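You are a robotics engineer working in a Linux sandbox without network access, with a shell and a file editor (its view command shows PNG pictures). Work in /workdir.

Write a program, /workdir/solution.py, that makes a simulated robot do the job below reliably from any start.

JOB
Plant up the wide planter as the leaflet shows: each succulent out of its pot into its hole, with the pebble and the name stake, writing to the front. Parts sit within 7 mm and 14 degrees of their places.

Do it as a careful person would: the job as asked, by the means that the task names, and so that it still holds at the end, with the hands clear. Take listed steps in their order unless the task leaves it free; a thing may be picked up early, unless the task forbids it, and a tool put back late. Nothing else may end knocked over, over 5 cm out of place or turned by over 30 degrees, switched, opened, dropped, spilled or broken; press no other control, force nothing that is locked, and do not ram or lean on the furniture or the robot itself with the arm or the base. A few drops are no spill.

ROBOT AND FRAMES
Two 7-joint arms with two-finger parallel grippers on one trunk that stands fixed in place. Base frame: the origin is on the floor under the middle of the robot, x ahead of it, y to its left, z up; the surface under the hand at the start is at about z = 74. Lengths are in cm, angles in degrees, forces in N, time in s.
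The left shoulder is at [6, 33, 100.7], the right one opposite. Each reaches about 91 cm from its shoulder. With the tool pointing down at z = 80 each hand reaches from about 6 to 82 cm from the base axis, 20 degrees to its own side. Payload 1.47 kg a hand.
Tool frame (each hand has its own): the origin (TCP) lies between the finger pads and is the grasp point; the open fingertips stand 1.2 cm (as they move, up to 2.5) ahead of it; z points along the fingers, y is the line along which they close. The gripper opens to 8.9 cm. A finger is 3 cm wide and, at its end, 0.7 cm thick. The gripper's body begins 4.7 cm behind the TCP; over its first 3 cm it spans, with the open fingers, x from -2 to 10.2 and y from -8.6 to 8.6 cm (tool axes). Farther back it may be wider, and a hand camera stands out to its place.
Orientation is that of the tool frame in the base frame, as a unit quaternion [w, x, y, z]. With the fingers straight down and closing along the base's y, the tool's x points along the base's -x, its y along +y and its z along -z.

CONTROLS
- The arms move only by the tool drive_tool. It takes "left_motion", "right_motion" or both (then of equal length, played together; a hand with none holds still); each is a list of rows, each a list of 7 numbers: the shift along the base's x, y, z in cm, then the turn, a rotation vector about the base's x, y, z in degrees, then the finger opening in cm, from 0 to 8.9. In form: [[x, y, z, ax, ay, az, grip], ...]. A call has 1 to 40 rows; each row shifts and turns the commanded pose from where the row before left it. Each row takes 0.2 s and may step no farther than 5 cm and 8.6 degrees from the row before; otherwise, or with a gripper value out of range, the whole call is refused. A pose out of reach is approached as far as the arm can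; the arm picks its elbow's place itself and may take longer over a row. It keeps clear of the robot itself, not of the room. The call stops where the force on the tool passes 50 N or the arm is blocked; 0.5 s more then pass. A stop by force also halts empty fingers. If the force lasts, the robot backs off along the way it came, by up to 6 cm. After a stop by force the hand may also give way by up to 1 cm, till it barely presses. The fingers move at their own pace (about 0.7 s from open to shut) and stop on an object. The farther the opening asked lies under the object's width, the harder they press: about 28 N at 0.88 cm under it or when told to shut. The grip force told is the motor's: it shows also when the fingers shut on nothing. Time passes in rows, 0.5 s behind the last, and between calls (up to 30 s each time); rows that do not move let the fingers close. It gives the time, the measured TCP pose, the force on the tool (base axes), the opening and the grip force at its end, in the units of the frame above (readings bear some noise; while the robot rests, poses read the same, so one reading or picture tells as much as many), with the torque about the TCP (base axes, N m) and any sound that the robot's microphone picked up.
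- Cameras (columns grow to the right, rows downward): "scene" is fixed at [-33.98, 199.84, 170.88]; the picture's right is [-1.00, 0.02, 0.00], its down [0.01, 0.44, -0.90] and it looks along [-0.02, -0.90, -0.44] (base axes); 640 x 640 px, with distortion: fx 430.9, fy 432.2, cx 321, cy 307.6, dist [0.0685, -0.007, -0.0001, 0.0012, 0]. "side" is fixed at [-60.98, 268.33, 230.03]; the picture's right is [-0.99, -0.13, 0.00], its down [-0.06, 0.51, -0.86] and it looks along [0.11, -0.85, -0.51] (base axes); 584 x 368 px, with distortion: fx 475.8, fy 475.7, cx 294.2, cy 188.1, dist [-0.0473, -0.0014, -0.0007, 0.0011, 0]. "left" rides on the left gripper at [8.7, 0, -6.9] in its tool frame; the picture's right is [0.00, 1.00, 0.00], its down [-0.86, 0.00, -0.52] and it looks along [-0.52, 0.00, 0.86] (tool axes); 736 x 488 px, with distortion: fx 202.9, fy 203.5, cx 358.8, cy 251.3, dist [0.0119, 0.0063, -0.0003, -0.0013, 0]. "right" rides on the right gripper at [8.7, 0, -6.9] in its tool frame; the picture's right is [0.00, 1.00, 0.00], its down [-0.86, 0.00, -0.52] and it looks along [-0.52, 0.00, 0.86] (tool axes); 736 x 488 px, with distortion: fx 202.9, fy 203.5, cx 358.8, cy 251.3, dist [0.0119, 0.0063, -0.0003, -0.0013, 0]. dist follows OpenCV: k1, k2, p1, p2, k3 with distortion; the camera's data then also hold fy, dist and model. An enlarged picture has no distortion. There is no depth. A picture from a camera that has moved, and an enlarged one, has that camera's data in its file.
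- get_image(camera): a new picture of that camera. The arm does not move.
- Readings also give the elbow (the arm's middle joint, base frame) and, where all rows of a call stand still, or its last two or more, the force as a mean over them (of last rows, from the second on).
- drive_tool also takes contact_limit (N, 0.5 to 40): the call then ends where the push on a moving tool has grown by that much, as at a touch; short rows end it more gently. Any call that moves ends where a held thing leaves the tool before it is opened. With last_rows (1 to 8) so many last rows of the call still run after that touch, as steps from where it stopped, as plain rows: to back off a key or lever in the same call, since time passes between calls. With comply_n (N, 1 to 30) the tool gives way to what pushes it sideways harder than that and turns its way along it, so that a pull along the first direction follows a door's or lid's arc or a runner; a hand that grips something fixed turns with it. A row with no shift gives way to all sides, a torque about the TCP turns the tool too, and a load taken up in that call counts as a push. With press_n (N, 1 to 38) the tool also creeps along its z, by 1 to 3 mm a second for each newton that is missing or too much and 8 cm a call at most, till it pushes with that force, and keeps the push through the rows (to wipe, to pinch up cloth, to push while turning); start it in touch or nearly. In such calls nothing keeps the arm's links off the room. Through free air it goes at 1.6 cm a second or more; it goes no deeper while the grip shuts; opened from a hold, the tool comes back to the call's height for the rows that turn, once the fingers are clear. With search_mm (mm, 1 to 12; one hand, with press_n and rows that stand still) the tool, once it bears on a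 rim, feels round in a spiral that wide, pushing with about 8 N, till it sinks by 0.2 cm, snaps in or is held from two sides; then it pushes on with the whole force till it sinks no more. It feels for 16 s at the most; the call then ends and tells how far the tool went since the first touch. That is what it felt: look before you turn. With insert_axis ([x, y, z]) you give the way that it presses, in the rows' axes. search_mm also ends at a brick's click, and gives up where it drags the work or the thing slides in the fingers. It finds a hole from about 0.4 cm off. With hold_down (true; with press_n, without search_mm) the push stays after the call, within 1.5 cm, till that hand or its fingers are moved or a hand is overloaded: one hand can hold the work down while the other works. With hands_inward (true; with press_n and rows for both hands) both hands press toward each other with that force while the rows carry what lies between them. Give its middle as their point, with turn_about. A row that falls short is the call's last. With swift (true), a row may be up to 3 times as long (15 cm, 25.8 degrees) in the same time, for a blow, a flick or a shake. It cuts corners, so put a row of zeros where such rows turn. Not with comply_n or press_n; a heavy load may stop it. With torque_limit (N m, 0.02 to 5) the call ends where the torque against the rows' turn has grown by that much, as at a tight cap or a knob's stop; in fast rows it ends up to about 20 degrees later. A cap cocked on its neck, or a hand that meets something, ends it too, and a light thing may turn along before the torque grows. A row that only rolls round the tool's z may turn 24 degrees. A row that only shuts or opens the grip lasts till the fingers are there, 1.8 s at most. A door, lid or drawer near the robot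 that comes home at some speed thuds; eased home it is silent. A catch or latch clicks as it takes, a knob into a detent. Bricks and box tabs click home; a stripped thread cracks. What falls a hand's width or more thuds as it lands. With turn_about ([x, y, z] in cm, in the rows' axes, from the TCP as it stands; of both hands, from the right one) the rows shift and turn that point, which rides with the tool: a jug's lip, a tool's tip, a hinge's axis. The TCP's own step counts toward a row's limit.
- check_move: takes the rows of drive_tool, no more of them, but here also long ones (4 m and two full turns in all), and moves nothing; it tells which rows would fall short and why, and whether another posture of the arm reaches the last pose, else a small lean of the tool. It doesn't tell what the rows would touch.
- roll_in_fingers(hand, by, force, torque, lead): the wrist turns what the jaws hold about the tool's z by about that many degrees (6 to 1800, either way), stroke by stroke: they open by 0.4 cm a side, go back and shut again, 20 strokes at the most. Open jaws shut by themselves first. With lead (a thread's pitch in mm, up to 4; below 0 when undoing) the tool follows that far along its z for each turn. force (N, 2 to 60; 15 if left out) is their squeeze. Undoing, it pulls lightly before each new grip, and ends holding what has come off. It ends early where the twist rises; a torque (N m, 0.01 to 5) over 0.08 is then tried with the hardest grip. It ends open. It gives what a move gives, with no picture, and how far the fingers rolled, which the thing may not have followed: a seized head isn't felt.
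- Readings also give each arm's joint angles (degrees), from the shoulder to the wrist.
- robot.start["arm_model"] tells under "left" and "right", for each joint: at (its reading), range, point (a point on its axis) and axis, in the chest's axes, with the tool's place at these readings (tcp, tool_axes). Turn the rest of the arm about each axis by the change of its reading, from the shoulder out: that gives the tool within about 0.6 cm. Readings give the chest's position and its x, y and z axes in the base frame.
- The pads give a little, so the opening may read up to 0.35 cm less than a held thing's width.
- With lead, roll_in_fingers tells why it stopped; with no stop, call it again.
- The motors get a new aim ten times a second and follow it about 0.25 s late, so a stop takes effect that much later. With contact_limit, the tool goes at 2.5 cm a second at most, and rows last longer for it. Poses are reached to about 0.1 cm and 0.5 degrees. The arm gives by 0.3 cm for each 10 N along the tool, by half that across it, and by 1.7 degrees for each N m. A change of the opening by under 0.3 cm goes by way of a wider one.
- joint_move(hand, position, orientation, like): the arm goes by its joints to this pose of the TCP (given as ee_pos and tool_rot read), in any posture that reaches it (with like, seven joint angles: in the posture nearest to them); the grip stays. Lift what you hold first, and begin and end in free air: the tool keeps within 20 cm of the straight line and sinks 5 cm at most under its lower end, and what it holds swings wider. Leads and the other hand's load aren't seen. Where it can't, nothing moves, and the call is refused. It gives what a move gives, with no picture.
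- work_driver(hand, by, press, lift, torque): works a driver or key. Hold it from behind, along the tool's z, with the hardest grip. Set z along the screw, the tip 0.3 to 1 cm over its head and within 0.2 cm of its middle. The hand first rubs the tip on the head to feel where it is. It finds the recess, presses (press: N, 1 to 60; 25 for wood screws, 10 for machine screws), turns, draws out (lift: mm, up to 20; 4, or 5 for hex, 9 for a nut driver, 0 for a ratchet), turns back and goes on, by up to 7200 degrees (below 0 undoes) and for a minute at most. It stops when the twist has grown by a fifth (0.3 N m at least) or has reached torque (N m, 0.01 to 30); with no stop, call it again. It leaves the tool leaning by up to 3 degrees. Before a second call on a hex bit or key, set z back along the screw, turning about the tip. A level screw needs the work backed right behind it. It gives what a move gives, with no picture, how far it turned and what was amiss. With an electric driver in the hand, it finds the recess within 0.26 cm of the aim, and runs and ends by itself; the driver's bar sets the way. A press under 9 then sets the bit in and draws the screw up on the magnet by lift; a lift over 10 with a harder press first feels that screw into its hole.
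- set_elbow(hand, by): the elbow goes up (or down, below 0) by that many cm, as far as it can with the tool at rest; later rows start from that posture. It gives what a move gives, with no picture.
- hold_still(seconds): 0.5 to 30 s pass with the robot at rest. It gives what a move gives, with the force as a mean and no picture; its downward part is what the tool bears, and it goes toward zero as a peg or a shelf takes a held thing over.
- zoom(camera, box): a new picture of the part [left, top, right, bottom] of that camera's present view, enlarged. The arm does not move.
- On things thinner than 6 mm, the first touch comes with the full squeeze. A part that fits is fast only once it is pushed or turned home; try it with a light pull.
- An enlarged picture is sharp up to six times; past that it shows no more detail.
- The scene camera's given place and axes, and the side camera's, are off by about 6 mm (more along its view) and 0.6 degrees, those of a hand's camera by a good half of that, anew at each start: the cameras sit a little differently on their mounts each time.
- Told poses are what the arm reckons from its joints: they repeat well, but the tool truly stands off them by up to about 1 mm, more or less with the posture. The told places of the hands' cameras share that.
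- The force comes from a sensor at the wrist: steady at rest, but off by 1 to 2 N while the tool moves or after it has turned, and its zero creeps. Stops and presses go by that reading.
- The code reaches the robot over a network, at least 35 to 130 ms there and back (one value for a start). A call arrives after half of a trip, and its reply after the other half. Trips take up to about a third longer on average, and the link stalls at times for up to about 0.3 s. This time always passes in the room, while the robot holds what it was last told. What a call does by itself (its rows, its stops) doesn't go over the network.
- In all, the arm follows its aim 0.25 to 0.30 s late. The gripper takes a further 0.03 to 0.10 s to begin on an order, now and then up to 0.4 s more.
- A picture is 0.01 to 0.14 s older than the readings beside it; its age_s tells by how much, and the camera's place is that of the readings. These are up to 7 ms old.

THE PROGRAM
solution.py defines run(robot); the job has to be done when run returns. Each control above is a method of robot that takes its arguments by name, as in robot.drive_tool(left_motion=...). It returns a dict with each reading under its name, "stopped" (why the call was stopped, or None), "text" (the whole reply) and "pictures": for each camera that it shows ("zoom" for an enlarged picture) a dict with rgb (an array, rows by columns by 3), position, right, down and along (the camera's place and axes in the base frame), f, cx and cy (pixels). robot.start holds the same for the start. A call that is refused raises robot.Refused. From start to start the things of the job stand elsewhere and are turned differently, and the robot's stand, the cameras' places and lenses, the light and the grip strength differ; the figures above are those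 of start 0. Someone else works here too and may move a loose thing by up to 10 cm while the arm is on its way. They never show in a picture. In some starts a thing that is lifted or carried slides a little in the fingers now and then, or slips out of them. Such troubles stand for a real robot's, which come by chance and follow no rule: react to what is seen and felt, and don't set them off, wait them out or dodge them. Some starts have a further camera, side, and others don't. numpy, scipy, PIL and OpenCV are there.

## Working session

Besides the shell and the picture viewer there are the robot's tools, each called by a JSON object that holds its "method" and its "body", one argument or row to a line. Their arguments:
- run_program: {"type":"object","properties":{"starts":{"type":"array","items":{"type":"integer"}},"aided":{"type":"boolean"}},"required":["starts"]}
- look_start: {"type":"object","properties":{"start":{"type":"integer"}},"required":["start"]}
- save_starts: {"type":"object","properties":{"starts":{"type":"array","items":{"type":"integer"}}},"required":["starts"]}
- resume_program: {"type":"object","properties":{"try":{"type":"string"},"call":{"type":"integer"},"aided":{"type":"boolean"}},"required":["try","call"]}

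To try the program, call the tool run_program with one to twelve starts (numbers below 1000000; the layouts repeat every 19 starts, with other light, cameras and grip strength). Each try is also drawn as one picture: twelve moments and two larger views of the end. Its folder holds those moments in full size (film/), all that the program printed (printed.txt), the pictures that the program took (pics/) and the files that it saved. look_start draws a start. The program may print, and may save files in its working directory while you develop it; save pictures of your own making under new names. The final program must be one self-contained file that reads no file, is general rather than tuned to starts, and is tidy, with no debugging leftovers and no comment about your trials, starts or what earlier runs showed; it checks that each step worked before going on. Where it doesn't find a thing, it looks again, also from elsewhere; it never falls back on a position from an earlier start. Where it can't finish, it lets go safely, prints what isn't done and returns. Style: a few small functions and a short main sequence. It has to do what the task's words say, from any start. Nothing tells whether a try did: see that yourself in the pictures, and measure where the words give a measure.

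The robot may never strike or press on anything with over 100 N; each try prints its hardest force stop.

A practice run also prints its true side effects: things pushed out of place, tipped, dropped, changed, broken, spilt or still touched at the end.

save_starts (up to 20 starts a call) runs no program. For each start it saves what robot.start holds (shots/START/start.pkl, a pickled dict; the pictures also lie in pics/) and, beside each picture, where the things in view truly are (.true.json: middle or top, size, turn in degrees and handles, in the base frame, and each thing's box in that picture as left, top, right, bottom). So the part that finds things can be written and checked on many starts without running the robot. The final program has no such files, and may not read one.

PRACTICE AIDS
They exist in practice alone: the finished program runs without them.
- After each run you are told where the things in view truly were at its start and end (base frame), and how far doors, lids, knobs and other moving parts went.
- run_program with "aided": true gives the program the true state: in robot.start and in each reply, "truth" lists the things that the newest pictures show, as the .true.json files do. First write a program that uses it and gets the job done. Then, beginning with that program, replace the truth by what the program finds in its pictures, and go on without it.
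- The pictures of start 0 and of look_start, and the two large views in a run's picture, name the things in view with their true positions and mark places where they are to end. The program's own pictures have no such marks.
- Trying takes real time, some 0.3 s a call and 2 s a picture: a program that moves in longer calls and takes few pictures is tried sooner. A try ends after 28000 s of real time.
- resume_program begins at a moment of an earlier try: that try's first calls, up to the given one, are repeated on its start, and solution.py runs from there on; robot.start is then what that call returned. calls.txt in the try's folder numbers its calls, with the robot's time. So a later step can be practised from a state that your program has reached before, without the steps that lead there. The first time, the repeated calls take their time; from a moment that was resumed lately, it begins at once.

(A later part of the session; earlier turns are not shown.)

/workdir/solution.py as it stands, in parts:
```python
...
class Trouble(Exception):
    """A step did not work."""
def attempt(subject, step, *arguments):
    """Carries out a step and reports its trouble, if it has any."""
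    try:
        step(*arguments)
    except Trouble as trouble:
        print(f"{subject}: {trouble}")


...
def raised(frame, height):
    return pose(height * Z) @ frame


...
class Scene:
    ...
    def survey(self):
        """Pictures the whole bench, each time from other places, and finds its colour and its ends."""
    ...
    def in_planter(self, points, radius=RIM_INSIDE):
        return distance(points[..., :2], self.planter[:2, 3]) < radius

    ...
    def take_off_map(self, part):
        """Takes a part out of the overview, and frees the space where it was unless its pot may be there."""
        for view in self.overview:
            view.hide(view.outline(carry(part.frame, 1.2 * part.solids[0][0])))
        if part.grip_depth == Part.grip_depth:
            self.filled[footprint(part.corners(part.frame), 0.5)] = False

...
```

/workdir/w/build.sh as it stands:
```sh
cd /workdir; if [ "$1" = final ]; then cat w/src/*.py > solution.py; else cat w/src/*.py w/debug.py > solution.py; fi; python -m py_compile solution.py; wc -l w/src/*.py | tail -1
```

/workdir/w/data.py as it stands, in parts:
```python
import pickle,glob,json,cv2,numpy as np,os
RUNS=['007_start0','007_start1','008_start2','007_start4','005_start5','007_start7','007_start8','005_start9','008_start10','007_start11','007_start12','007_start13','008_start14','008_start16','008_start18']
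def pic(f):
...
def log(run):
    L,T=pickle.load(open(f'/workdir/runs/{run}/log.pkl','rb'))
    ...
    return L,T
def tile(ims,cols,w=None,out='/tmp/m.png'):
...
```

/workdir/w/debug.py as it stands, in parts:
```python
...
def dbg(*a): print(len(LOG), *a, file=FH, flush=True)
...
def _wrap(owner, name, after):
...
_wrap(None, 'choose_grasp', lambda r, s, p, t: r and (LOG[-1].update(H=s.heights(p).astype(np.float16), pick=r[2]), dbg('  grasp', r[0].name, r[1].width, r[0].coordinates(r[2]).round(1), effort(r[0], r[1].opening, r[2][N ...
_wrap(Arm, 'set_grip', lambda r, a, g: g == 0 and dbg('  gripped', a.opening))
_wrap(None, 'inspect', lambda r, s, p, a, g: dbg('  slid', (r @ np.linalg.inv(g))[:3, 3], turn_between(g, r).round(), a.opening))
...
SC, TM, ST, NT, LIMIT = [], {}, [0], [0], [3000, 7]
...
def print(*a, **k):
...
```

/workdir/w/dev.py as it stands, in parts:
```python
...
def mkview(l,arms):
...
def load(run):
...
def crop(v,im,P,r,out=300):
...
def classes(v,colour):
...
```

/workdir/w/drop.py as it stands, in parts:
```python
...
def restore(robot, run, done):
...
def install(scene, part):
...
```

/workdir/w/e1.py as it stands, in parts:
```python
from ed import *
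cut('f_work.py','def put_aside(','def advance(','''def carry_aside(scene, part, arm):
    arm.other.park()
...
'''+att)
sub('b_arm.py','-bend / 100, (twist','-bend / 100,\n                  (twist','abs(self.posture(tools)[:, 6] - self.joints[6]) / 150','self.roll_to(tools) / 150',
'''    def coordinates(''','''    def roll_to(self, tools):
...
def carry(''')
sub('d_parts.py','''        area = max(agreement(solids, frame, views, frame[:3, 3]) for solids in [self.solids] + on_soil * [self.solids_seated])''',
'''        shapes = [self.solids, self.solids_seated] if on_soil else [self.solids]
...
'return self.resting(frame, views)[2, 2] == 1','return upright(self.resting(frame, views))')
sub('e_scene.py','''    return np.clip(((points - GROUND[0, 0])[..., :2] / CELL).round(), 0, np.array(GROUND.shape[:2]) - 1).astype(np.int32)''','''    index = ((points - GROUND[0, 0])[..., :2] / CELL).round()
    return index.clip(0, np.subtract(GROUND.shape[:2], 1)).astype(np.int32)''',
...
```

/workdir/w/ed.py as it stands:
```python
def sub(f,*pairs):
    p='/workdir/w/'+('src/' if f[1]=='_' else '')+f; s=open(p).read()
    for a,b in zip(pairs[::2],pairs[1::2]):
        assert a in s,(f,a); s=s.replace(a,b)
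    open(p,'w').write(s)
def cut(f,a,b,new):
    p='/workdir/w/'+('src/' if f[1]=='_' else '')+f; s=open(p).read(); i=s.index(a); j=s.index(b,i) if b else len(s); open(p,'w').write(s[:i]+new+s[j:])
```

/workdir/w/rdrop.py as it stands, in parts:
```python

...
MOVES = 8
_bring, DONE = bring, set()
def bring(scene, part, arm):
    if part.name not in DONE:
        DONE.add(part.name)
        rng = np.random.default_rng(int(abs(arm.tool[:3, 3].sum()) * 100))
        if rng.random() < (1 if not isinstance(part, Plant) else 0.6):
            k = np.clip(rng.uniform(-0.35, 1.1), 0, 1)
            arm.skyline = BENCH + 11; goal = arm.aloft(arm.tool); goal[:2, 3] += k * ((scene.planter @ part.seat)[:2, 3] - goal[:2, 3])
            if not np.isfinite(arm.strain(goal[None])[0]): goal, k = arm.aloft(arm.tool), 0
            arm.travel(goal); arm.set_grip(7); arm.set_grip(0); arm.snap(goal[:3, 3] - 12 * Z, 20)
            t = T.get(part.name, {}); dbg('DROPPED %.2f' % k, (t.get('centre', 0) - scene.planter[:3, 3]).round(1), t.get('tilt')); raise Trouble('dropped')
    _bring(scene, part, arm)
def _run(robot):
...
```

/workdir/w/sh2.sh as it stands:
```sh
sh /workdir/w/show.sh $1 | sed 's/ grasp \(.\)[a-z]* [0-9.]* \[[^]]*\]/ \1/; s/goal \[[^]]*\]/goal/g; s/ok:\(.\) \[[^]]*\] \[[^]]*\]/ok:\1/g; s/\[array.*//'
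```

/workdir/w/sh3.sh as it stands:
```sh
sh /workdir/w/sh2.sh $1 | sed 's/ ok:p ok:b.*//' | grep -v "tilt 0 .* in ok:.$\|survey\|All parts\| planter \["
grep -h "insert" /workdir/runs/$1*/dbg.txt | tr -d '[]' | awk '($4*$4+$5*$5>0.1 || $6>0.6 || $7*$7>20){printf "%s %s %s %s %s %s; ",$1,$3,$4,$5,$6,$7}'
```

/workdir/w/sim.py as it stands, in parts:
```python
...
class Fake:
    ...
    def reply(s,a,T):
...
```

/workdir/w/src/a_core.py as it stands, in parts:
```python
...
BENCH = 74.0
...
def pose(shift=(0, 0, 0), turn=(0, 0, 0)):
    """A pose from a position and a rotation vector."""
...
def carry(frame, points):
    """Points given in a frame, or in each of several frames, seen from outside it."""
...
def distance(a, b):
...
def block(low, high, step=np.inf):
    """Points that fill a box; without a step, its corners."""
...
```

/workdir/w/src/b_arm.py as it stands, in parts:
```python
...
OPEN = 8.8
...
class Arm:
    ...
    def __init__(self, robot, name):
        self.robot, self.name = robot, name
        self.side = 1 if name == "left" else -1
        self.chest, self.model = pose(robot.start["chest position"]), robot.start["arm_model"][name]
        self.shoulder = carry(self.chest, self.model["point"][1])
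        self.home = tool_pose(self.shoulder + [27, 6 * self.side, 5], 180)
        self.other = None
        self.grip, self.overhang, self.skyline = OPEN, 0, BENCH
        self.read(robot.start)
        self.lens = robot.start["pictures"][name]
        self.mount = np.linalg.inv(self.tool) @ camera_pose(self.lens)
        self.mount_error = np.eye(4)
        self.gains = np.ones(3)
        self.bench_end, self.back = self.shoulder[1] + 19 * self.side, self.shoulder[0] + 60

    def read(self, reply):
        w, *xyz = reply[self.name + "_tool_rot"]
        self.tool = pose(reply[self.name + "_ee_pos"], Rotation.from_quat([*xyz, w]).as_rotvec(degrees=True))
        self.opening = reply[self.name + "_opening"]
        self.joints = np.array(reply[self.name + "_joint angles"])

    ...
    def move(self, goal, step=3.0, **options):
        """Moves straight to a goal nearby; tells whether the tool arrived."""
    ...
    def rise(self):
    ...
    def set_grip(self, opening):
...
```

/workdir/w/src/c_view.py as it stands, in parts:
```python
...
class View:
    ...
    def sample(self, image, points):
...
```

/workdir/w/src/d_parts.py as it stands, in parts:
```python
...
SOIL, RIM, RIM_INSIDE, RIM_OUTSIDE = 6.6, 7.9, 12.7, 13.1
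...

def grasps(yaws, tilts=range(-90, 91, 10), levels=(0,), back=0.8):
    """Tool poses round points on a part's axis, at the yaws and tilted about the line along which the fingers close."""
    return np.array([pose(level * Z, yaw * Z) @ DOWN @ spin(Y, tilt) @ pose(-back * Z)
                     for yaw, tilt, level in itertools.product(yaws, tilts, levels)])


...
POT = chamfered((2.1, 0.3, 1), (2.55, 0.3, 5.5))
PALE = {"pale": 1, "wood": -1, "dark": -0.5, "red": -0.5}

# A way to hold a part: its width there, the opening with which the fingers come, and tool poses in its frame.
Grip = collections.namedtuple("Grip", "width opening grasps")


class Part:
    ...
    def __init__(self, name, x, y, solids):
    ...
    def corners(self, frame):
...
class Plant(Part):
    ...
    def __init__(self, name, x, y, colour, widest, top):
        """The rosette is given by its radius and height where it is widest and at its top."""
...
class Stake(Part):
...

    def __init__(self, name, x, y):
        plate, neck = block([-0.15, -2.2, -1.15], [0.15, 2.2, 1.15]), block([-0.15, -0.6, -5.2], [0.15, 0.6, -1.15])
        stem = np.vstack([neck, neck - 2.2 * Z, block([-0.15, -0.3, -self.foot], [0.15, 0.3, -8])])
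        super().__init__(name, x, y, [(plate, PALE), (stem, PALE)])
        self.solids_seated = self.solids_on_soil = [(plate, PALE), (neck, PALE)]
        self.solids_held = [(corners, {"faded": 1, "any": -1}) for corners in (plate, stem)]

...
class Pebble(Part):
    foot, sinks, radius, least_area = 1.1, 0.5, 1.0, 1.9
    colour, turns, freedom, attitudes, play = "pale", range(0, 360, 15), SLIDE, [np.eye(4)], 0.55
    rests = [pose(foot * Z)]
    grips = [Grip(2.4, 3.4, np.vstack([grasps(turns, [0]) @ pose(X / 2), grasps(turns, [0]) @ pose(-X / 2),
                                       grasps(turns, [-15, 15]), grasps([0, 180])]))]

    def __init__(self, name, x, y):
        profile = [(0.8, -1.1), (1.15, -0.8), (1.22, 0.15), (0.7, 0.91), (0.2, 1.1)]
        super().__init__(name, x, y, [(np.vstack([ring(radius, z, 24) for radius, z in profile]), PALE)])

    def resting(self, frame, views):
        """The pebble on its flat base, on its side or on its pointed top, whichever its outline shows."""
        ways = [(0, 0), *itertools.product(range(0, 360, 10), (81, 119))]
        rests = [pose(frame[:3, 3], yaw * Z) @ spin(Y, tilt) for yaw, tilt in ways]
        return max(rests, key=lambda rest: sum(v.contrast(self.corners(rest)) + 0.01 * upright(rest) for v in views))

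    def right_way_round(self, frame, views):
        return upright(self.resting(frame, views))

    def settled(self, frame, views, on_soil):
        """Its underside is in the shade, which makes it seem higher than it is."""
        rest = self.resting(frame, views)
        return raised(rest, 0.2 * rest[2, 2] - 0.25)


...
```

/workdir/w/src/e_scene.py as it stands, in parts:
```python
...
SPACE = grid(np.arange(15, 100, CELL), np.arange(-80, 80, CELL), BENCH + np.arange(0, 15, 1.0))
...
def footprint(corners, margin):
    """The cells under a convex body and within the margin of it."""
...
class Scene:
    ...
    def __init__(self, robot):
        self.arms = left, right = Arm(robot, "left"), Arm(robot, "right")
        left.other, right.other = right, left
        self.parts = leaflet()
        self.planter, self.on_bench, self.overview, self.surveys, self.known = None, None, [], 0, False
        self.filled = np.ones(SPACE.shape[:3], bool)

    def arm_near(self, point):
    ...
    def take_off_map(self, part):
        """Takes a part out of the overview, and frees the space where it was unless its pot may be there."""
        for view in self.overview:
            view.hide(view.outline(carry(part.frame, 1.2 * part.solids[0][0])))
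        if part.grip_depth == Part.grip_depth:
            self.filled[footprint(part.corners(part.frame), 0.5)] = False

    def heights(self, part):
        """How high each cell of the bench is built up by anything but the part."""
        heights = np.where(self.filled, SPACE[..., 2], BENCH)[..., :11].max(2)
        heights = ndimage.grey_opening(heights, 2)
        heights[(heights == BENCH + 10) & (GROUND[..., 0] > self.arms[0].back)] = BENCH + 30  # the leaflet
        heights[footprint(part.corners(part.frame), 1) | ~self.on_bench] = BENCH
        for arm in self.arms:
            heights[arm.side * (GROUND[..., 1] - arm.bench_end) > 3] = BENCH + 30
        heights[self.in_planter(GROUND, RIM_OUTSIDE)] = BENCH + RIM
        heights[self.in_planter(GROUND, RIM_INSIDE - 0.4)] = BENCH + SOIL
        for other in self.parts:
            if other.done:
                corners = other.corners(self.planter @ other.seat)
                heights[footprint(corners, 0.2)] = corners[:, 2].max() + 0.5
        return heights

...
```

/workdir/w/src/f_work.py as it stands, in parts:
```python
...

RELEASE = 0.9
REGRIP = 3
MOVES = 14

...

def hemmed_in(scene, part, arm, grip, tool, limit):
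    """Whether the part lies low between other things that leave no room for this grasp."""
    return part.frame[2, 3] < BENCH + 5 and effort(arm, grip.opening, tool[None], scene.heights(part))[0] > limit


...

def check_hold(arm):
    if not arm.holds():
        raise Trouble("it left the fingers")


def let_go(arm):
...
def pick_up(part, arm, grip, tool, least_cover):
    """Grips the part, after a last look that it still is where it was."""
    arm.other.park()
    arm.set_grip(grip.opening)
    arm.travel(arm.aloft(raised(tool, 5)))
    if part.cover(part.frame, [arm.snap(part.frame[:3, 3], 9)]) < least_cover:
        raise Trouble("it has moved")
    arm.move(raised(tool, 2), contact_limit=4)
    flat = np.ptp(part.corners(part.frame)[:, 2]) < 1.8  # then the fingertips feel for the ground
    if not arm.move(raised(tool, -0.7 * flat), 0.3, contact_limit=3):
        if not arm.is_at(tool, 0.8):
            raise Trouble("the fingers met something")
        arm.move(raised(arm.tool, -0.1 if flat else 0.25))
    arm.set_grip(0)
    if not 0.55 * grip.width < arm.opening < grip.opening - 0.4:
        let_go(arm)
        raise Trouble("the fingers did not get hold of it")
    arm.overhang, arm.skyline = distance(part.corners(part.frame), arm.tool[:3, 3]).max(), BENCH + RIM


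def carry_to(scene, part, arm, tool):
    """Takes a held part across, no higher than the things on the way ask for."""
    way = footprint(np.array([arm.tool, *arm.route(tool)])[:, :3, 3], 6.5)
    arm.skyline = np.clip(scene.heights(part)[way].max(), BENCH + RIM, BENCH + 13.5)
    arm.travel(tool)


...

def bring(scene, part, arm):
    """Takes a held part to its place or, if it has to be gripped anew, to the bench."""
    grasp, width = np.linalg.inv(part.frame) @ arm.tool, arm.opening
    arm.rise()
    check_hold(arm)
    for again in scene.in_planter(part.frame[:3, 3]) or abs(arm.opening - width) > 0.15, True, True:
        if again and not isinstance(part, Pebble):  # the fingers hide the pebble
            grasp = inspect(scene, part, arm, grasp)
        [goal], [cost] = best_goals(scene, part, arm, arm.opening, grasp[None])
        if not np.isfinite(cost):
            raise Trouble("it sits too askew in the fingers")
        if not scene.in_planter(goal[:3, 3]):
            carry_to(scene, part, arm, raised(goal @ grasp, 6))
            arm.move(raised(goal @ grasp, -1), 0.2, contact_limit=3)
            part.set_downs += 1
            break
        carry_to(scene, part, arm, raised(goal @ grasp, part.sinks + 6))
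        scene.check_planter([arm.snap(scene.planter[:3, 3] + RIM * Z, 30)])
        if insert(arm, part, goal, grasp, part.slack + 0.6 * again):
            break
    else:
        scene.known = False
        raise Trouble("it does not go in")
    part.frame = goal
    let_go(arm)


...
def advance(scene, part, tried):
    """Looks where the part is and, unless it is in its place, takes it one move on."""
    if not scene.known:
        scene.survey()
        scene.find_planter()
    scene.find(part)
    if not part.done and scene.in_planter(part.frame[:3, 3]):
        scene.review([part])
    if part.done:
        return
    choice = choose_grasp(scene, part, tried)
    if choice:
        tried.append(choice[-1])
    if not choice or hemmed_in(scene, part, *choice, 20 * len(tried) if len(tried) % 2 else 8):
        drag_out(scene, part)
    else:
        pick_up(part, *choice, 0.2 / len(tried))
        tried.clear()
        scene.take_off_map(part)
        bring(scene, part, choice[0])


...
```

```bash
cd /workdir/w && python - <<'E'
from ed import *
sub('b_arm.py', """        self.opening = reply[self.name + "_opening"]
""", """        self.opening, self.load = reply[self.name + "_opening"], -reply[self.name + "_force"][2]
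""")
sub('d_parts.py', """PALE = {""", """HOLDER = block([-1.3, -2.1, -9], [1.3, 2.1, -6.1])
PALE = {""",
"""    grips = [Grip(2.4, 3.4, np.vstack([grasps(turns, [0]) @ pose(X / 2), grasps(turns, [0]) @ pose(-X / 2),
""", """    grips = [Grip(2.4, 3.4, np.vstack([grasps(turns, [0]) @ pose(0.7 * X), grasps(turns, [0]) @ pose(-0.7 * X),
""")
sub('e_scene.py', """        self.filled = np.ones(SPACE.shape[:3], bool)
""", """        self.filled, self.holder = np.ones(SPACE.shape[:3], bool), None
""", """            self.filled[footprint(part.corners(part.frame), 0.5)] = False
""", """            self.filled[footprint(part.corners(part.frame), 0.5)] = False
        if isinstance(part, Stake) and self.holder is None and part.frame[2, 2] > 0.98:
            self.holder = carry(part.frame, HOLDER)  # being of wood, it is not told from the bench
""", """        heights[footprint(part.corners(part.frame), 1) | ~self.on_bench] = BENCH
""", """        heights[footprint(part.corners(part.frame), 1) | ~self.on_bench] = BENCH
        if self.holder is not None:
            heights[footprint(self.holder, 0)] = self.holder[:, 2].max()
""")
sub('f_work.py', """RELEASE = 0.9
""", """RELEASE = 0.9
HEAVIEST = 1.7
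""", """    flat = np.ptp(part.corners(part.frame)[:, 2]) < 1.8  # then the fingertips feel for the ground
""", """    unladen = arm.load
    flat = np.ptp(part.corners(part.frame)[:, 2]) < 1.8  # then the fingertips feel for the ground
""", """    arm.overhang, arm.skyline = distance(part.corners(part.frame), arm.tool[:3, 3]).max(), BENCH + RIM
""", """    if lies_low(part):
        weigh(arm, unladen)
    arm.overhang, arm.skyline = distance(part.corners(part.frame), arm.tool[:3, 3]).max(), BENCH + RIM
""")
E
grep -n "grasp, width = \|BENCH + 5" src/*.py
```

```text
src/f_work.py:85:    return part.frame[2, 3] < BENCH + 5 and effort(arm, grip.opening, tool[None], scene.heights(part))[0] > limit
src/f_work.py:191:    grasp, width = np.linalg.inv(part.frame) @ arm.tool, arm.opening
src/f_work.py:229:            part.frame = pose([*arm.tool[:2, 3], BENCH + 5])
```

```bash
cd /workdir/w && python - <<'E'
from ed import *
sub('b_arm.py', "self.grip, self.overhang, self.skyline = OPEN, 0, BENCH", "self.grip, self.tare, self.overhang, self.skyline = OPEN, 0, 0, BENCH")
sub('f_work.py', """    unladen = arm.load
""", """    arm.tare = arm.load
""", """    if lies_low(part):
        weigh(arm, unladen)
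""", "",
"""def carry_to(scene, part, arm, tool):""", '''def lift(scene, part, arm):
    """Lifts the gripped part; gives the tool's pose in its frame, and whether that is in doubt."""
    gripped, width = arm.tool, arm.opening
    arm.move(raised(gripped, 0.8))
    if lies_low(part) and arm.load - arm.tare > HEAVIEST:
        arm.move(gripped)
        let_go(arm)
        raise Trouble("something else came up with it")
    arm.rise()
    return np.linalg.inv(part.frame) @ gripped, scene.in_planter(part.frame[:3, 3]) or abs(arm.opening - width) > 0.15


def carry_to(scene, part, arm, tool):''',
"""def bring(scene, part, arm):""", """def bring(scene, part, arm, grasp, in_doubt):""",
"""    grasp, width = np.linalg.inv(part.frame) @ arm.tool, arm.opening
    arm.rise()
    check_hold(arm)
    for again in scene.in_planter(part.frame[:3, 3]) or abs(arm.opening - width) > 0.15, True, True:
""", """    check_hold(arm)
    for again in in_doubt, True, True:
""", """        tried.clear()
        scene.take_off_map(part)
        bring(scene, part, choice[0])
""", """        hold = lift(scene, part, choice[0])
        tried.clear()
        scene.take_off_map(part)
        bring(scene, part, choice[0], *hold)
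""", """def hemmed_in(""", """def lies_low(part):
    return part.frame[2, 3] < BENCH + 5


def hemmed_in(""", "return part.frame[2, 3] < BENCH + 5 and effort", "return lies_low(part) and effort")
sub('debug.py', "_wrap(Arm, 'set_grip'", """def _weighed(r, a, *_):
    f = sys._getframe(2)
    if f.f_code.co_name == 'lift': dbg('  weight %.1f' % (a.load - a.tare), 'low' * lies_low(f.f_locals['part']))
_wrap(Arm, 'move', _weighed)
_wrap(Arm, 'set_grip'""")
sub('debug.py', "'low' * lies_low(", "'low' * int(lies_low(", "f.f_locals['part']))\n", "f.f_locals['part'])))\n")
for f in ('drop.py','rdrop.py'):
    sub(f, "def bring(scene, part, arm):", "def bring(scene, part, arm, *hold):", "_bring(scene, part, arm)", "_bring(scene, part, arm, *hold)")
E
cat show.sh
cat > exp10.py <<'E'

LIMIT[:] = 1500, 5
DROP = {}
def _run(robot):
    scene = restore(robot, '058_start262', range(6))
    L0, T0 = pickle.load(open('/workdir/runs/058_start262/log.pkl', 'rb'))
    a = scene.arms[1]; a.grip = 3.4; p = scene.parts[6]; p.frame = pose([65.27, -26.1, 76.15])
    a.tare = a.load; a.set_grip(0); attempt('x', lift, scene, p, a)
    a.set_grip(OPEN); scene.survey()
    s = scene.parts[5]; s.frame = L0[63]['F']; scene.take_off_map(s); dbg(scene.holder.min(0), scene.holder.max(0))
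    install(scene, p)
E
sh build.sh; cat drop.py exp10.py >> ../solution.py
```

```text
cd /workdir; for d in runs/$1*; do echo $d; cat $d/dbg.txt | grep -v "^[0-9]* *stop drive_tool 3 .*touch\| rim \| elbow\| real " | sed -e 's/  */ /g; s/\[ /[/g; s/ \]/]/g; s/np.float64//g; s/like //g; s/\.\([] ]\)/\1/g; s/\([ [-]\)0\./\1./g; s/^[0-9]* \(gr\|go\|ins\|sl\|wr\|se\)/+\1/; s/^ cover/+cov/; s/\(insert [A-Za-z]* \[[^]]*\]\).*/\1/; s/insert True.*/in/; s/seated \(.\).* True/ok:\1/; s/ None$//' | cut -c1-150 | tr '\n' '~' | sed 's/~+/ /g' | tr '~' '\n'; done
 1311 total
```

{"method": "resume_program", "body": {
  "try": "058_start262",
  "call": 296,
  "aided": true
}}

```text
start 262: the program crashed; ended at 744 s after 110 calls; force stops 0; side effects: none; picture: runs/060_start262/film.png
truly, at the start (base frame, cm): white ghost plant middle [74.0, 40.7, 79.4], turned -90.0 degrees; coppertone sedum middle [82.7, 34.4, 78.2], turned -147.0 degrees; purple aeonium middle [55.1, 30.7, 78.2], turned 69.0 degrees; dwarf aloe middle [65.0, 31.5, 79.8], turned -90.0 degrees; pink echeveria middle [57.6, -30.7, 78.2], turned -64.0 degrees; blue chalk senecio middle [72.3, -36.2, 78.5], turned 119.0 degrees; golden sedum middle [54.3, -19.1, 76.2], turned 171.0 degrees; name stake middle [65.2, -29.5, 79.7], turned -90.0 degrees; river pebble middle [65.0, -23.0, 76.0], turned -90.0 degrees; golden sedum nursery pot middle [65.0, -14.5, 77.8], turned -90.0 degrees
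truly, at the end (base frame, cm): white ghost plant middle [69.6, 1.2, 80.4], turned -88.0 degrees; coppertone sedum middle [82.7, 34.4, 78.2], turned -147.0 degrees; purple aeonium middle [75.7, 4.8, 80.4], turned 1.0 degrees; dwarf aloe middle [69.5, 8.4, 80.8], turned -179.0 degrees; pink echeveria middle [57.6, -30.7, 78.2], turned -64.0 degrees; blue chalk senecio middle [75.8, 12.3, 80.7], turned 180.0 degrees; golden sedum middle [69.4, 15.7, 80.4], turned -8.0 degrees; name stake middle [80.1, 8.6, 82.4], turned -90.0 degrees; river pebble middle [65.3, -26.0, 76.0], turned -84.0 degrees; blue chalk senecio nursery pot middle [74.3, -23.4, 77.8], turned -90.0 degrees; three-pot board middle [69.8, -21.4, 75.7], turned -90.0 degrees; golden sedum nursery pot middle [65.2, -14.5, 77.8], turned -90.0 degrees; pink echeveria nursery pot middle [74.3, -14.4, 77.8], turned -90.0 degrees; greenhouse roof board middle [65.0, -20.5, 56.3], turned -90.0 degrees; wide planter middle [69.5, 8.5, 77.9], turned -90.0 degrees; planting leaflet middle [96.2, 0.8, 87.3], turned -91.0 degrees
e up with it
Traceback (most recent call last):
  File "solution.py", line 1391, in run
    try: _run(P())
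         ~~~~^^^^^
  File "solution.py", line 1434, in _run
    install(scene, p)
    ~~~~~~~^^^^^^^^^^
  File "solution.py", line 1421, in install
    attempt(part.name, advance, scene, part, tried)
    ~~~~~~~^^^^^^^^^^^^^^^^^^^^^^^^^^^^^^^^^^^^^^^^
  File "solution.py", line 27, in attempt
    step(*arguments)
    ~~~~^^^^^^^^^^^^
  File "solution.py", line 1272, in advance
    scene.find(part)
    ~~~~~~~~~~^^^^^^
  File "solution.py", line 964, in find
    if part.frame is not None and self.find_near(part, part.frame[:3, 3]):
                                  ~~~~~~~~~~~~~~^^^^^^^^^^^^^^^^^^^^^^^^^
  File "solution.py", line 1327, in g
    try: r = f(*a, **k)
             ~^^^^^^^^^
  File "solution.py", line 934, in find_near
    views.append(arm.look(point, offset, 13))
                 ~~~~~~~~^^^^^^^^^^^^^^^^^^^
  File "solution.py", line 417, in look
    self.travel(self.viewpoint(target, target + carry(spin(Z, bearing(target - self.shoulder)), offset)))
    ~~~~~~~~~~~^^^^^^^^^^^^^^^^^^^^^^^^^^^^^^^^^^^^^^^^^^^^^^^^^^^^^^^^^^^^^^^^^^^^^^^^^^^^^^^^^^^^^^^^^^
  File "solution.py", line 364, in travel
    if not (all(self.swing_to(tool) for tool in self.route(raised(self.in_the_open(goal), dip)))
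            ~~~^^^^^^^^^^^^^^^^^^^^^^^^^^^^^^^^^^^^^^^^^^^^^^^^^^^^^^^^^^^^^^^^^^^^^^^^^^^^^^^^^
  File "solution.py", line 364, in <genexpr>
    if not (all(self.swing_to(tool) for tool in self.route(raised(self.in_the_open(goal), dip)))
                ~~~~~~~~~~~~~^^^^^^
  File "solution.py", line 330, in swing_to
    return not self.call(self.robot.joint_move, hand=self.name, position=goal[:3, 3].tolist(),
               ~~~~~~~~~^^^^^^^^^^^^^^^^^^^^^^^^^^^^^^^^^^^^^^^^^^^^^^^^^^^^^^^^^^^^^^^^^^^^^^
  File "solution.py", line 215, in call
    reply = control(**arguments)
  File "solution.py", line 1375, in f
    if time.time() - t0 > LIMIT[0] or NT[0] > LIMIT[1]: raise SystemError('abort')
                                                        ^^^^^^^^^^^^^^^^^^^^^^^^^^
SystemError: abort
```

```bash
cd /workdir && d=$(ls -dt runs/* | head -1); echo $d; cut -c1-200 $d/dbg.txt
```

```text
runs/060_start262
0   gripped 2.41
0   weight 2.6 low
0   weight 0.1 low
0 PRINT x: something else came up with it
6 survey ends [np.float64(69.5), np.float64(-51.99)] [array([0.97, 1.  , 1.07]), array([0.96, 1.  , 1.09])]
6 [ 63.53 -31.73  74.53] [ 66.32 -27.5   77.57]
  like 1.5  like 1.5  like 1.510 RIVER  [ 65.2 -26.1  76.1] err [-0.12  0.04  0.09] tilt 0/0 yaw -4 1.8
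10   grasp right 2.4 [ 65.2 -25.9  78.1 -15.    0.    0.   90. ] [2.58]
  cover 0.65 11   gripped 2.41
11   weight 3.3 low
11   weight 2.5 low
11 PRINT river pebble: something else came up with it
  like 1.6  like 1.6  like 1.615 RIVER  [ 65.1 -26.1  76.1] err [-0.16  0.02  0.13] tilt 0/0 yaw -4 1.8
15   grasp right 2.4 [ 65.  -25.9  78.2 -13.   -7.5   0.  120. ] [3.87]
  cover 0.50 16     stop drive_tool 3 [65.05, -25.81, 79.73] ): touch 
16 PRINT river pebble: the fingers met something
  like 1.4  like 1.4  like 1.420 RIVER  [ 65.1 -26.1  76.1] err [-0.18  0.02  0.13] tilt 0/0 yaw -4 1.8
20   grasp right 2.4 [ 65.5 -25.5  77.9   0.   -0.    0.   60. ] [3.03]
  cover 0.63 21     stop drive_tool 3 [65.44, -25.47, 79.97] ): touch 
21 PRINT river pebble: the fingers met something
  like 1.5  like 1.5  like 1.525 RIVER  [ 65.1 -26.1  76.1] err [-0.16  0.02  0.12] tilt 0/0 yaw -4 1.8
25   grasp right 2.4 [ 65.  -26.   78.2  -7.5 -13.    0.  150. ] [6.01]
  cover 0.78 26     stop drive_tool 3 [65.02, -25.91, 80.04] ): touch 
26 PRINT river pebble: the fingers met something
  like 1.6  like 1.6  like 1.630 RIVER  [ 65.1 -26.1  76.1] err [-0.17  0.03  0.15] tilt 0/0 yaw -5 1.8
30   grasp right 2.4 [ 65.1 -25.9  78.2 -15.    0.    0.   90. ] [2.3]
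  cover 0.66 31   gripped 2.41
31   weight 2.8 low
31   weight 2.1 low
31 PRINT river pebble: something else came up with it
31 real 319 cpu 33 {'drive_tool': (28, array([ 89., 621.])), 'joint_move': (39, array([105.,  88.])), 'zoom': (31, array([46.,  0.])), 'drive_toolc': (10, array([47., 35.]))}
31 elbow {'drive_tool': (np.float64(-50.0), 15, array([-6., 34.,  0., 75., 17., 78., 48.])), 'q3': 11.0, 'joint_move': (np.float64(-50.0), 14, array([-6., 34.,  0., 75., 17., 78., 48.]))}
```

```bash
cd /workdir/w && python - <<'E'
from ed import *
sub('d_parts.py', """# A way to hold a part: its width there, the opening with which the fingers come, and tool poses in its frame.
Grip = collections.namedtuple("Grip", "width opening grasps")
""", """# A way to hold a part: its width there, the opening with which the fingers come, and tool poses in its frame.
Grip = collections.namedtuple("Grip", "width opening grasps risk", defaults=[0])
""", """def grasps(yaws, tilts=range(-90, 91, 10), levels=(0,), back=0.8):
""", """def grasps(yaws, tilts=range(-90, 91, 10), levels=(0,), back=0.8, asides=(0,)):
""", """@ pose(-back * Z)
                     for yaw, tilt, level in itertools.product(yaws, tilts, levels)])""", """@ pose([aside, 0, -back])
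                     for yaw, tilt, level, aside in itertools.product(yaws, tilts, levels, asides)])""")
cut('d_parts.py', "    grips = [Grip(2.4, 3.4,", "\n    def __init__(self, name, x, y):\n        profile", """    grips = [Grip(2.4, 3.4, np.vstack([grasps(turns, [0], asides=[0.5, -0.5]), grasps(turns, [-15, 0, 15])])),
             Grip(2.4, 3.4, grasps(turns, [-10, 0, 10], asides=[1, -1]), risk=0.7)]
""")
E
sh build.sh; cat drop.py exp10.py >> ../solution.py
```

```text
 1311 total
```

{"method": "resume_program", "body": {
  "try": "058_start262",
  "call": 296,
  "aided": true
}}

```text
start 262: the program ran to its end; ended at 644 s after 53 calls; force stops 0; side effects: none; picture: runs/061_start262/film.png
truly, at the start (base frame, cm): white ghost plant middle [74.0, 40.7, 79.4], turned -90.0 degrees; coppertone sedum middle [82.7, 34.4, 78.2], turned -147.0 degrees; purple aeonium middle [55.1, 30.7, 78.2], turned 69.0 degrees; dwarf aloe middle [65.0, 31.5, 79.8], turned -90.0 degrees; pink echeveria middle [57.6, -30.7, 78.2], turned -64.0 degrees; blue chalk senecio middle [72.3, -36.2, 78.5], turned 119.0 degrees; golden sedum middle [54.3, -19.1, 76.2], turned 171.0 degrees; name stake middle [65.2, -29.5, 79.7], turned -90.0 degrees; river pebble middle [65.0, -23.0, 76.0], turned -90.0 degrees; golden sedum nursery pot middle [65.0, -14.5, 77.8], turned -90.0 degrees
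truly, at the end (base frame, cm): white ghost plant middle [69.6, 1.2, 80.4], turned -88.0 degrees; coppertone sedum middle [82.7, 34.4, 78.2], turned -147.0 degrees; purple aeonium middle [75.7, 4.8, 80.4], turned 1.0 degrees; dwarf aloe middle [69.5, 8.4, 80.8], turned -179.0 degrees; pink echeveria middle [57.6, -30.7, 78.2], turned -64.0 degrees; blue chalk senecio middle [75.8, 12.3, 80.7], turned 180.0 degrees; golden sedum middle [69.4, 15.7, 80.4], turned -8.0 degrees; name stake middle [80.1, 8.6, 82.4], turned -90.0 degrees; river pebble middle [58.9, 8.5, 81.2], turned -175.0 degrees; wide planter middle [69.5, 8.5, 77.9], turned -90.0 degrees; dwarf aloe nursery pot middle [65.0, 31.5, 77.8], turned -90.0 degrees; coppertone sedum nursery pot middle [74.0, 31.5, 77.8], turned -90.0 degrees; purple aeonium nursery pot middle [65.0, 40.5, 77.8], turned -90.0 degrees; four-pot board middle [69.5, 36.0, 75.1], turned -90.0 degrees; golden sedum nursery pot middle [65.2, -14.5, 77.8], turned -90.0 degrees; white ghost plant nursery pot middle [73.9, 40.4, 77.8], turned -90.0 degrees
x: something else came up with it
```

```bash
cd /workdir && d=$(ls -dt runs/* | head -1); echo $d; cut -c1-200 $d/dbg.txt; sh w/sh3.sh 058_start267;  sh w/sh3.sh 058_start264
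```

```text
runs/061_start262
0   gripped 2.41
0   weight 2.6 low
0   weight 0.1 low
0 PRINT x: something else came up with it
6 survey ends [np.float64(69.0), np.float64(-52.0)] [array([0.97, 1.  , 1.07]), array([0.96, 1.  , 1.1 ])]
6 [ 63.53 -31.73  74.53] [ 66.32 -27.5   77.57]
  like 1.6  like 1.6  like 1.610 RIVER  [ 65.2 -26.1  76.1] err [-0.13  0.04  0.13] tilt 0/0 yaw -4 1.8
10   grasp right 2.4 [ 65.2 -25.2  78.1  10.   -0.    0.  270. ] [0.62]
  cover 0.88 11   gripped 2.41
11   weight 0.4 low
11   goal [ 59.7   8.5  83.1   0.1 -10.    0.  180.2] [0.7]
12   rim 0.96
12     stop drive_tool 3 [59.72, 8.56, 83.34] ): touch 
12   insert True [0.03 0.06 0.19] 0
14   seated river  True [-0.07 -0.07  0.4 ] [0.77] [80.1, 82.3]
14 {'name': 'river pebble', 'centre': [58.9, 8.5, 81.2], 'size': [2.4, 2.4, 2.2], 'yaw': -175.0, 'tilt': 0, 'foot_top_z': [80.1, 82.3]}
14 real 158 cpu 12 {'drive_tool': (13, array([ 38., 580.])), 'joint_move': (19, array([68., 50.])), 'zoom': (14, array([19.,  0.])), 'drive_toolc': (5, array([21., 14.]))}
14 elbow {'drive_tool': (np.float64(-50.0), 10, array([-6., 34., -0., 75., 17., 78., 48.])), 'q3': 10.5, 'joint_move': (np.float64(-50.0), 9, array([-6., 34., -0., 75., 17., 78., 48.]))}
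runs/058_start267
 9.7 9.7 9.342 DWARF [41.12 17.6 76.25] tilt 88 1.8 r [3.73] cov .83 43 gripped 4.13 goal [1.22]
43 REFUSED joint_move it found no way there; nothing moved in ok:d
 .5 2.158 writing .0474
 2.1 2.158 NAME S [55.43 -34.56 83.34] tilt 4 1.8 r [.68] cov .70 59 gripped 4.41 goal [1.01] insert False [-.38 -.03 3.49]
63 held 3.8 [34.03 -7.96 89.45] tilt 15 slid [.42 .18 -2.96] [-5 5 4] 4.41 goal [inf]
63 PRINT name stake: it sits too askew in the fingers
 6.2 6.267 writing -.0112
 6.2 6.267 NAME S [36.58 -9.39 74.32] tilt 90 1.8 r [1.34] cov .88 68 stop drive_tool 3 [37.01, -9.66, 76.67] d): touch  gripped 4.41 goal [9.5] in writing .0324 ok:n
 7.8 7.8 7.791 PINK E [42.09 -31.7 76.9] tilt 80 1.8 r [2.06] cov .66 92 gripped 5.28 goal [6.61]
60 False -0.38 -0.03 3.49 0; runs/058_start264
 5.1 5.1 5.118 PURPLE [50.18 32.35 80.51] tilt 0 1.8 l [.33] cov .62 19 gripped 4.86
19 stop drive_tool None [50.07, 32.09, 92.46] : the held thing left the tool 
19 PRINT purple aeonium: it left the fingers
 8.2 8.2 8.223 PURPLE [54.55 27.7 76.28] tilt 87 1.8 l [4.1] cov .53 24 gripped 4.26 goal [11.63]
 7.7 7.7 7.628 PURPLE [38.65 10.08 76.44] tilt 85 1.8 l [.6] cov .32 29 gripped 5.05 goal [4.11] in ok:p
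 4.8 4.8 4.836 BLUE C [53.64 -40.82 80.55] tilt 0 1.8 r [.66] cov .60 37 gripped 4.22 goal [1.27]
38 stop drive_tool 4 [70.92, 6.99, 89.45] ): touch  insert False [-.12 .02 5.94]
41 held 13.5 [36.62 -7.36 83.6] tilt 30 slid [.18 .18 1.23] [-8 6 -1] 4.22 goal [1.07] in ok:b
 .0 .0 .072 writing -.0553
 .0 .072 NAME S not at [25 -6 83] 1.8
 .4 -.076 writing -.0265
 .4 .476 NAME S not at [78.5 22.5 84] 1.8
 -.1 .980 writing .0756
 .9 .980 NAME S not at [60 -28 76] 1.8
 .1 2.490 writing .0538
 2.4 2.490 NAME S [60.44 -34.47 83.36] tilt 4 1.8 r [1.52] cov .41 91 gripped 4.41 goal [1.6] in writing .0252 ok:n
 1.0 1.0 1.098 RIVER not at [60 -28 76] 1.8
 .0 .0 .0 .0102 RIVER not at [21.5 30 81] 1.8
 5.7 5.7 5.6122 PINK E [50.52 -31.5 80.56] tilt 0 1.8 r [0] cov .77 123 gripped 4.6
123 stop drive_tool None [50.55, -31.57, 92.26] ): the held thing left the tool 
123 PRINT pink echeveria: it left the fingers
 7.4 7.4 6.8127 PINK E [53.24 -33.24 76.78] tilt 81 1.8 r [.77] cov .58 128 gripped 5.24 goal [6.26] in ok:p
38 False -0.12 0.02 5.94 0; 
```

```bash
cd /workdir && cat w/src/c_view.py; cat w/dev.py; grep -h "RIVER\|NAME S" runs/05[238]_*/dbg.txt | sed 's/.*like \([-0-9.]\{3\}\)[0-9]* \(.\).*\(not\|tilt\).*/\2 \1 \3/' | sort | tr '\n' ';'
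```

```text
# ---------------------------------------------------------------- pictures

# Ranges of hue, saturation and brightness, once the picture is scaled so that the bench has the colour WOOD.
WOOD = np.array([1, 0.78, 0.52])
COLOURS = {
    "wood": [(26, 40), (0.33, 0.72), (0.42, 9)],
    "red": [(-2, 19), (0.45, 1), (0.15, 9)],
    "dark": [(0, 50), (0, 1), (0, 0.38)],
    "pale": [(-90, 270), (0, 0.32), (0.6, 9)],
    "faded": [(-90, 270), (0, 0.42), (0.4, 9)],
    "white": [(41, 130), (0, 0.25), (0.33, 9)],
    "copper": [(18, 32), (0.69, 1), (0.3, 9)],
    "golden": [(39, 60), (0.6, 1), (0.2, 9)],
    "green": [(68, 130), (0.35, 1), (0.1, 9)],
    "blue": [(160, 230), (0.13, 1), (0.12, 9)],
    "purple": [(-85, -14), (0.24, 1), (0.1, 9)],
    "pink": [(-13, 8), (0.25, 0.6), (0.17, 9)],
    "any": [(-90, 270), (0, 1), (0, 99)],
}


def camera_pose(picture):
    return pose_with_axes(picture["position"], [picture["right"], picture["down"], picture["along"]])


class View:
    """One picture of a hand's camera, with both hands masked out."""

    def __init__(self, picture, arm):
        self.arm, self.told, self.rgb = arm, camera_pose(picture), picture["rgb"]
        self.f, self.centre = picture["f"], np.array([picture["cx"], picture["cy"]])
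        self.size = np.array(self.rgb.shape[1::-1])
        self.sums = {}
        self.relative_to(np.eye(4))
        self.clear = np.pad(np.ones(self.size[::-1] - 2, np.uint8), 1)
        for hand in (arm, arm.other):
            for low, high in hand_boxes(hand.opening):
                self.hide(self.outline(carry(hand.tool, block(low - 0.1, high + 0.1))))

    def outline(self, corners):
        """The pixels that a convex body covers."""
        covered = np.zeros_like(self.clear)
        if len(corners) > 2 and carry(self.inverse, corners)[:, 2].min() > 0.5:
            cv2.fillConvexPoly(covered, cv2.convexHull(self.project(corners).astype(np.int32)), 1)
        return covered

    def relative_to(self, frame):
        """Sets the frame in which points are given."""
        self.camera = np.linalg.inv(frame) @ self.told @ self.arm.mount_error
        self.inverse, self.eye = np.linalg.inv(self.camera), self.camera[:3, 3]
        return self

    def project(self, points):
        sight = carry(self.inverse, points)
        return self.centre + self.f * sight[..., :2] / np.maximum(sight[..., 2:], 0.5)

    def on_level(self, pixels, z):
        rays = np.c_[(pixels - self.centre) / self.f, np.ones(len(pixels))] @ self.camera[:3, :3].T
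        return self.eye + rays * (z - self.eye[2]) / rays[:, 2:]

    def sample(self, image, points):
        pixels = np.clip(self.project(points).round(), 0, self.size - 1).astype(int)
        return image[pixels[..., 1], pixels[..., 0]]

    def hsv(self):
        balanced = cv2.GaussianBlur(self.rgb * self.arm.gains, (0, 0), 0.8).astype(np.float32)
        hue, saturation, value = cv2.split(cv2.cvtColor(balanced, cv2.COLOR_RGB2HSV))
        wood = value[(abs(hue - 34) < 4) & (abs(saturation - 0.5) < 0.13) & (value > np.percentile(value, 95) / 2.5)]
        return cv2.merge([(hue + 90) % 360 - 90, saturation, value / np.median(wood if len(wood) > 500 else value)])

    def mask(self, colour):
        low, high = zip(*COLOURS[colour])
        return cv2.inRange(self.hsv, low, high) & self.clear

    def hide(self, pixels):
        self.clear, self.sums = self.clear & ~pixels, {}

    def backdrop(self):
        """The pale areas that are too large to be a part: the leaflet, the walls and the floor."""
        pale = cv2.dilate(cv2.medianBlur(self.mask("pale"), 5), np.ones((9, 9), np.uint8))
        labels = ndimage.label(pale)[0]
        return pale & (np.bincount(labels.ravel()) > 0.08 * self.f ** 2)[labels]

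    def gather(self, likes, corners):
        """Adds up the weights of the colours within a convex solid's outline; a pixel counts for its first match."""
        key = tuple(likes.items())
        if key not in self.sums:
            weights = np.select([self.mask(colour) > 0 for colour in likes], list(likes.values()))
            self.sums[key] = weights.cumsum(1, np.float32)
        x, y = cv2.convexHull(self.project(corners).astype(np.float32))[:, 0].T
        rows = np.arange(max(int(y.min()) + 1, 0), min(int(y.max()) + 1, self.size[1]))
        rise = np.roll(y, -1) - y + 1e-9
        cuts = x + (rows[:, None] - y) * ((np.roll(x, -1) - x) / rise)
        ends = np.array([cuts[:, rise < 0].max(1, initial=0), cuts[:, rise > 0].min(1)])
        left, right = self.sums[key][rows, ends.clip(0, self.size[0] - 1).astype(int)]
        return float((right - left).sum())

    def contrast(self, corners):
        """How well a small convex body's outline follows an edge in the picture, give or take a few pixels."""
        hull = cv2.convexHull(self.project(corners).astype(np.float32))[:, 0]
        middle, rays = (hull.min(0) + hull.max(0)) / 2, ring(1, 0, 60)[:, :2]
        normals = (np.roll(hull, 1, 0) - hull)[:, ::-1] * [1, -1]
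        radii = 1 / (rays @ normals.T / dot(normals, hull - middle)).max(1, keepdims=True)
        middles = middle + grid(range(-7, 8), range(-7, 8)).reshape(-1, 1, 2)
        inside, outside = [cv2.remap(self.rgb, np.float32(middles + rays * (radii + k)), None, cv2.INTER_LINEAR)
                           for k in (-1.2, 1.2)]
        step = np.log((inside + 8.0) / (outside + 8.0))
        step = np.hypot(step.mean(2), 2 * (step[..., 0] - step[..., 2]))
        return (step / (step + 0.15)).mean(1).max()


def votes(views, colour, points):
    """The share of the views that show each point in the colour."""
    shown = sum(view.sample(view.mask(colour), points) for view in views)
    return shown / (sum(view.sample(view.clear, points) for view in views) + 0.5)


def agreement(solids, frame, views, near):
    """How well solids at a pose explain the views: about the matching area, in square cm at the place near."""
    return np.mean([sum(view.gather(likes, carry(frame, corners)) for corners, likes in solids)
                    * (distance(view.eye, near) / view.f) ** 2 for view in views])


def refine(solids, frame, views, steps):
    """The best pose nearby; steps are the first shifts and turns to try, 0 for those that stay fixed."""
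    moves = np.diag(steps)[np.nonzero(steps)]

    def moved(amounts):
        shift, turn = np.split(amounts @ moves, 2)
        return pose(shift) @ turned(frame, turn)

    best = np.zeros(len(moves))
    for size in (1, -0.4):
        simplex = best + size * np.eye(len(moves) + 1, len(moves), -1)
        best = minimize(lambda amounts: -agreement(solids, moved(amounts), views, frame[:3, 3]), best,
                        method="Nelder-Mead", options=dict(initial_simplex=simplex, xatol=0.03, fatol=0.02)).x
    return moved(best)


def specks(view, middle):
    """The pixels of the white grains on the soil."""
    grey = view.rgb.mean(2).astype(np.float32)
    spots = cv2.GaussianBlur(grey, (0, 0), 0.9) - cv2.GaussianBlur(grey, (0, 0), 2.7)
    y, x = np.array(np.nonzero(((spots == ndimage.maximum_filter(spots, 7)) & (spots > 12))[1:-1, 1:-1])) + 1
    before, after = np.c_[spots[y, x - 1], spots[y - 1, x]], np.c_[spots[y, x + 1], spots[y + 1, x]]
    pixels = np.c_[x, y] + (before - after) / (before + after - 2 * spots[y, x, None] - 1e-6) / 2
    return pixels[distance(view.on_level(pixels, middle[2]), middle) < 11.3]


def pair_up(a, b):
    """Which points of two slightly shifted patterns belong together."""
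    shifts = (b[None] - a[:, None]).reshape(-1, 3)
    shifts = np.r_[shifts[distance(shifts, 0) < 2], [np.zeros(3)]]
    support = cKDTree(shifts).query_ball_point(shifts, 0.12, return_length=True)
    gap, nearest = cKDTree(b).query(a + shifts[support.argmax()])
    return np.flatnonzero(gap < 0.2), nearest[gap < 0.2]


def calibrate(arms, views, middle):
    """Finds how the cameras sit on their mounts: all views must agree on where the soil's grains lie."""
    pixels = [specks(view, middle) for view in views]

    def grains(errors):
        for arm, error in zip(arms, errors.reshape(-1, 6)):
            arm.mount_error = pose(error[:3], error[3:])
        for view in views:
            view.relative_to(np.eye(4))
        return [view.on_level(seen, middle[2]) for view, seen in zip(views, pixels)]

    def misfit(errors):
        points = grains(errors)
        return np.concatenate([points[i][a] - points[j][b] for i, j, a, b in pairs])[:, :2].ravel()

    errors = np.zeros(6 * len(arms))
    for _ in range(4):
        points = grains(errors)
        pairs = [(i, j, *pair_up(points[i], points[j])) for i, j in itertools.combinations(range(len(views)), 2)]
        errors = least_squares(lambda e: np.r_[misfit(e) / 0.1, e / 0.2], errors, loss="soft_l1").x
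    left_over = misfit(errors)
    if len(left_over) < 60 * len(pairs) or np.median(abs(left_over)) > 0.12:
        raise Trouble("the views of the soil do not agree")
import glob,pickle,os,time,sys
for f in sorted(glob.glob('/workdir/w/src/*.py')): exec(compile(open(f).read(),f,'exec'))
from data import *
np.set_printoptions(precision=2,suppress=True,linewidth=160)
def mkarms(s):
    class R: start=pickle.load(open(f'/workdir/shots/{s%19}/start.pkl','rb'))
    arms=[Arm(R,'left'),Arm(R,'right')]; arms[0].other,arms[1].other=arms[::-1]; return arms
def mkview(l,arms):
    a=arms[l['arm']=='right']; a.tool=l['tool']; a.opening=l['opening']; a.other.tool=l.get('other',raised(a.other.home,100)); a.other.opening=l.get('other_opening',8.8)
    return View(pic(l['file']),a)
CAL=pickle.load(open('/workdir/w/cal.pkl','rb')) if os.path.exists('/workdir/w/cal.pkl') else {}
def load(run):
    s=int(run.split('start')[1]); L,T=log(run); arms=mkarms(s)
    if '_cal' in T:
        for a,(m,g) in zip(arms,T['_cal']): a.mount_error=m; a.gains=g
    elif s in CAL:
        for a,(m,t) in zip(arms,CAL[s]): a.mount_error=m; a.gains=np.exp([.25-t[0],0,-.40-t[1]])
    return L,T,arms
N=['white ghost plant','coppertone sedum','purple aeonium','dwarf aloe','pink echeveria','blue chalk senecio','golden sedum']
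def draw(v,solids,F,im=None,col=(0,255,255)):
    im=v.rgb.copy() if im is None else im
    for c,_ in solids: cv2.polylines(im,[cv2.convexHull((v.project(carry(F,c))*16).astype(np.int32))],True,col,1,cv2.LINE_AA,4)
    return im
def crop(v,im,P,r,out=300):
    uv=v.project(np.array(P)); k=out/2/(r*v.f/carry(v.inverse,P)[2]); return cv2.warpAffine(im,np.array([[k,0,out/2-k*uv[0]],[0,k,out/2-k*uv[1]]]),(out,out))
def classes(v,colour):
    im=np.full(v.rgb.shape,128,np.uint8)*v.clear[...,None]
    for k,c in (('wood',(200,170,90)),('red',(200,0,0)),('dark',(40,40,140)),('pale',(255,255,255)),(colour,(0,200,0))): im[v.mask(k)>0]=c
    return im
def gam(v): return (255*(v.rgb/255)**.7).astype(np.uint8)
PARTS={p.name:p for p in leaflet()}
N 0.0 not;N 0.4 not;N 0.8 not;N 0.9 not;N 1.4 tilt;N 1.5 tilt;N 1.5 tilt;N 1.6 tilt;N 1.7 tilt;N 1.7 tilt;N 1.8 tilt;N 1.9 tilt;N 2.0 tilt;N 2.1 tilt;N 2.1 tilt;N 2.2 tilt;N 2.3 tilt;N 2.4 tilt;N 2.5 tilt;N 6.2 tilt;R 0.0 not;R 0.7 not;R 1.0 not;R 1.4 tilt;R 1.4 tilt;R 1.4 tilt;R 1.5 tilt;R 1.6 tilt;R 1.6 tilt;R 1.7 tilt;R 1.7 tilt;R 1.8 tilt;R 1.9 tilt;R 1.9 tilt;R 1.9 tilt;R 1.9 tilt;R 1.9 tilt;R 1.9 tilt;R 1.9 tilt;R 2.0 tilt;R 2.2 tilt;R 2.5 tilt;R 3.1 tilt;
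```

```bash
cd /workdir/w && cat > t1.py <<'E'
from dev import *
L,T,arms=load('058_start264')
rows=[]
for idx,P,r in (([94,95,96,97],[60,-28,76],4),([86,87,88,89],[60.4,-34.5,81],7)):
    vs=[mkview(L[i],arms) for i in idx]
    rows.append(np.hstack([crop(v,v.rgb,P,r,190) for v in vs]+[crop(v,classes(v,'green'),P,r,190) for v in vs]))
cv2.imwrite('/tmp/m.png',np.vstack(rows)[...,::-1])
print([a.gains for a in arms])
for i in [94,95,96,97]:
    v=mkview(L[i],arms)
    print([np.percentile(v.sample(v.hsv,np.array(P)+block([-.6]*3,[.6]*3,.1)),[10,50,90],axis=0).T.round(2).tolist() for P in ([60,-28,76],[63.5,-30,75])])
E
python t1.py | cut -c1-400
```

```text
[array([0.73, 0.78, 0.85]), array([0.77, 0.78, 0.81])]
[[[34.16, 36.15, 39.37], [0.12, 0.16, 0.18], [0.87, 1.0, 1.16]], [[36.01, 37.02, 37.91], [0.36, 0.38, 0.42], [1.16, 1.19, 1.21]]]
[[[31.15, 32.99, 35.51], [0.2, 0.23, 0.27], [0.49, 0.62, 0.78]], [[31.65, 32.9, 34.94], [0.44, 0.46, 0.48], [0.72, 0.81, 0.91]]]
[[[34.18, 37.62, 54.8], [0.07, 0.13, 0.16], [1.02, 1.13, 1.15]], [[38.92, 43.75, 45.84], [0.29, 0.31, 0.36], [1.15, 1.15, 1.15]]]
[[[32.69, 34.22, 37.68], [0.11, 0.2, 0.23], [0.81, 0.88, 1.16]], [[39.93, 43.78, 45.68], [0.23, 0.24, 0.28], [1.19, 1.19, 1.2]]]
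```

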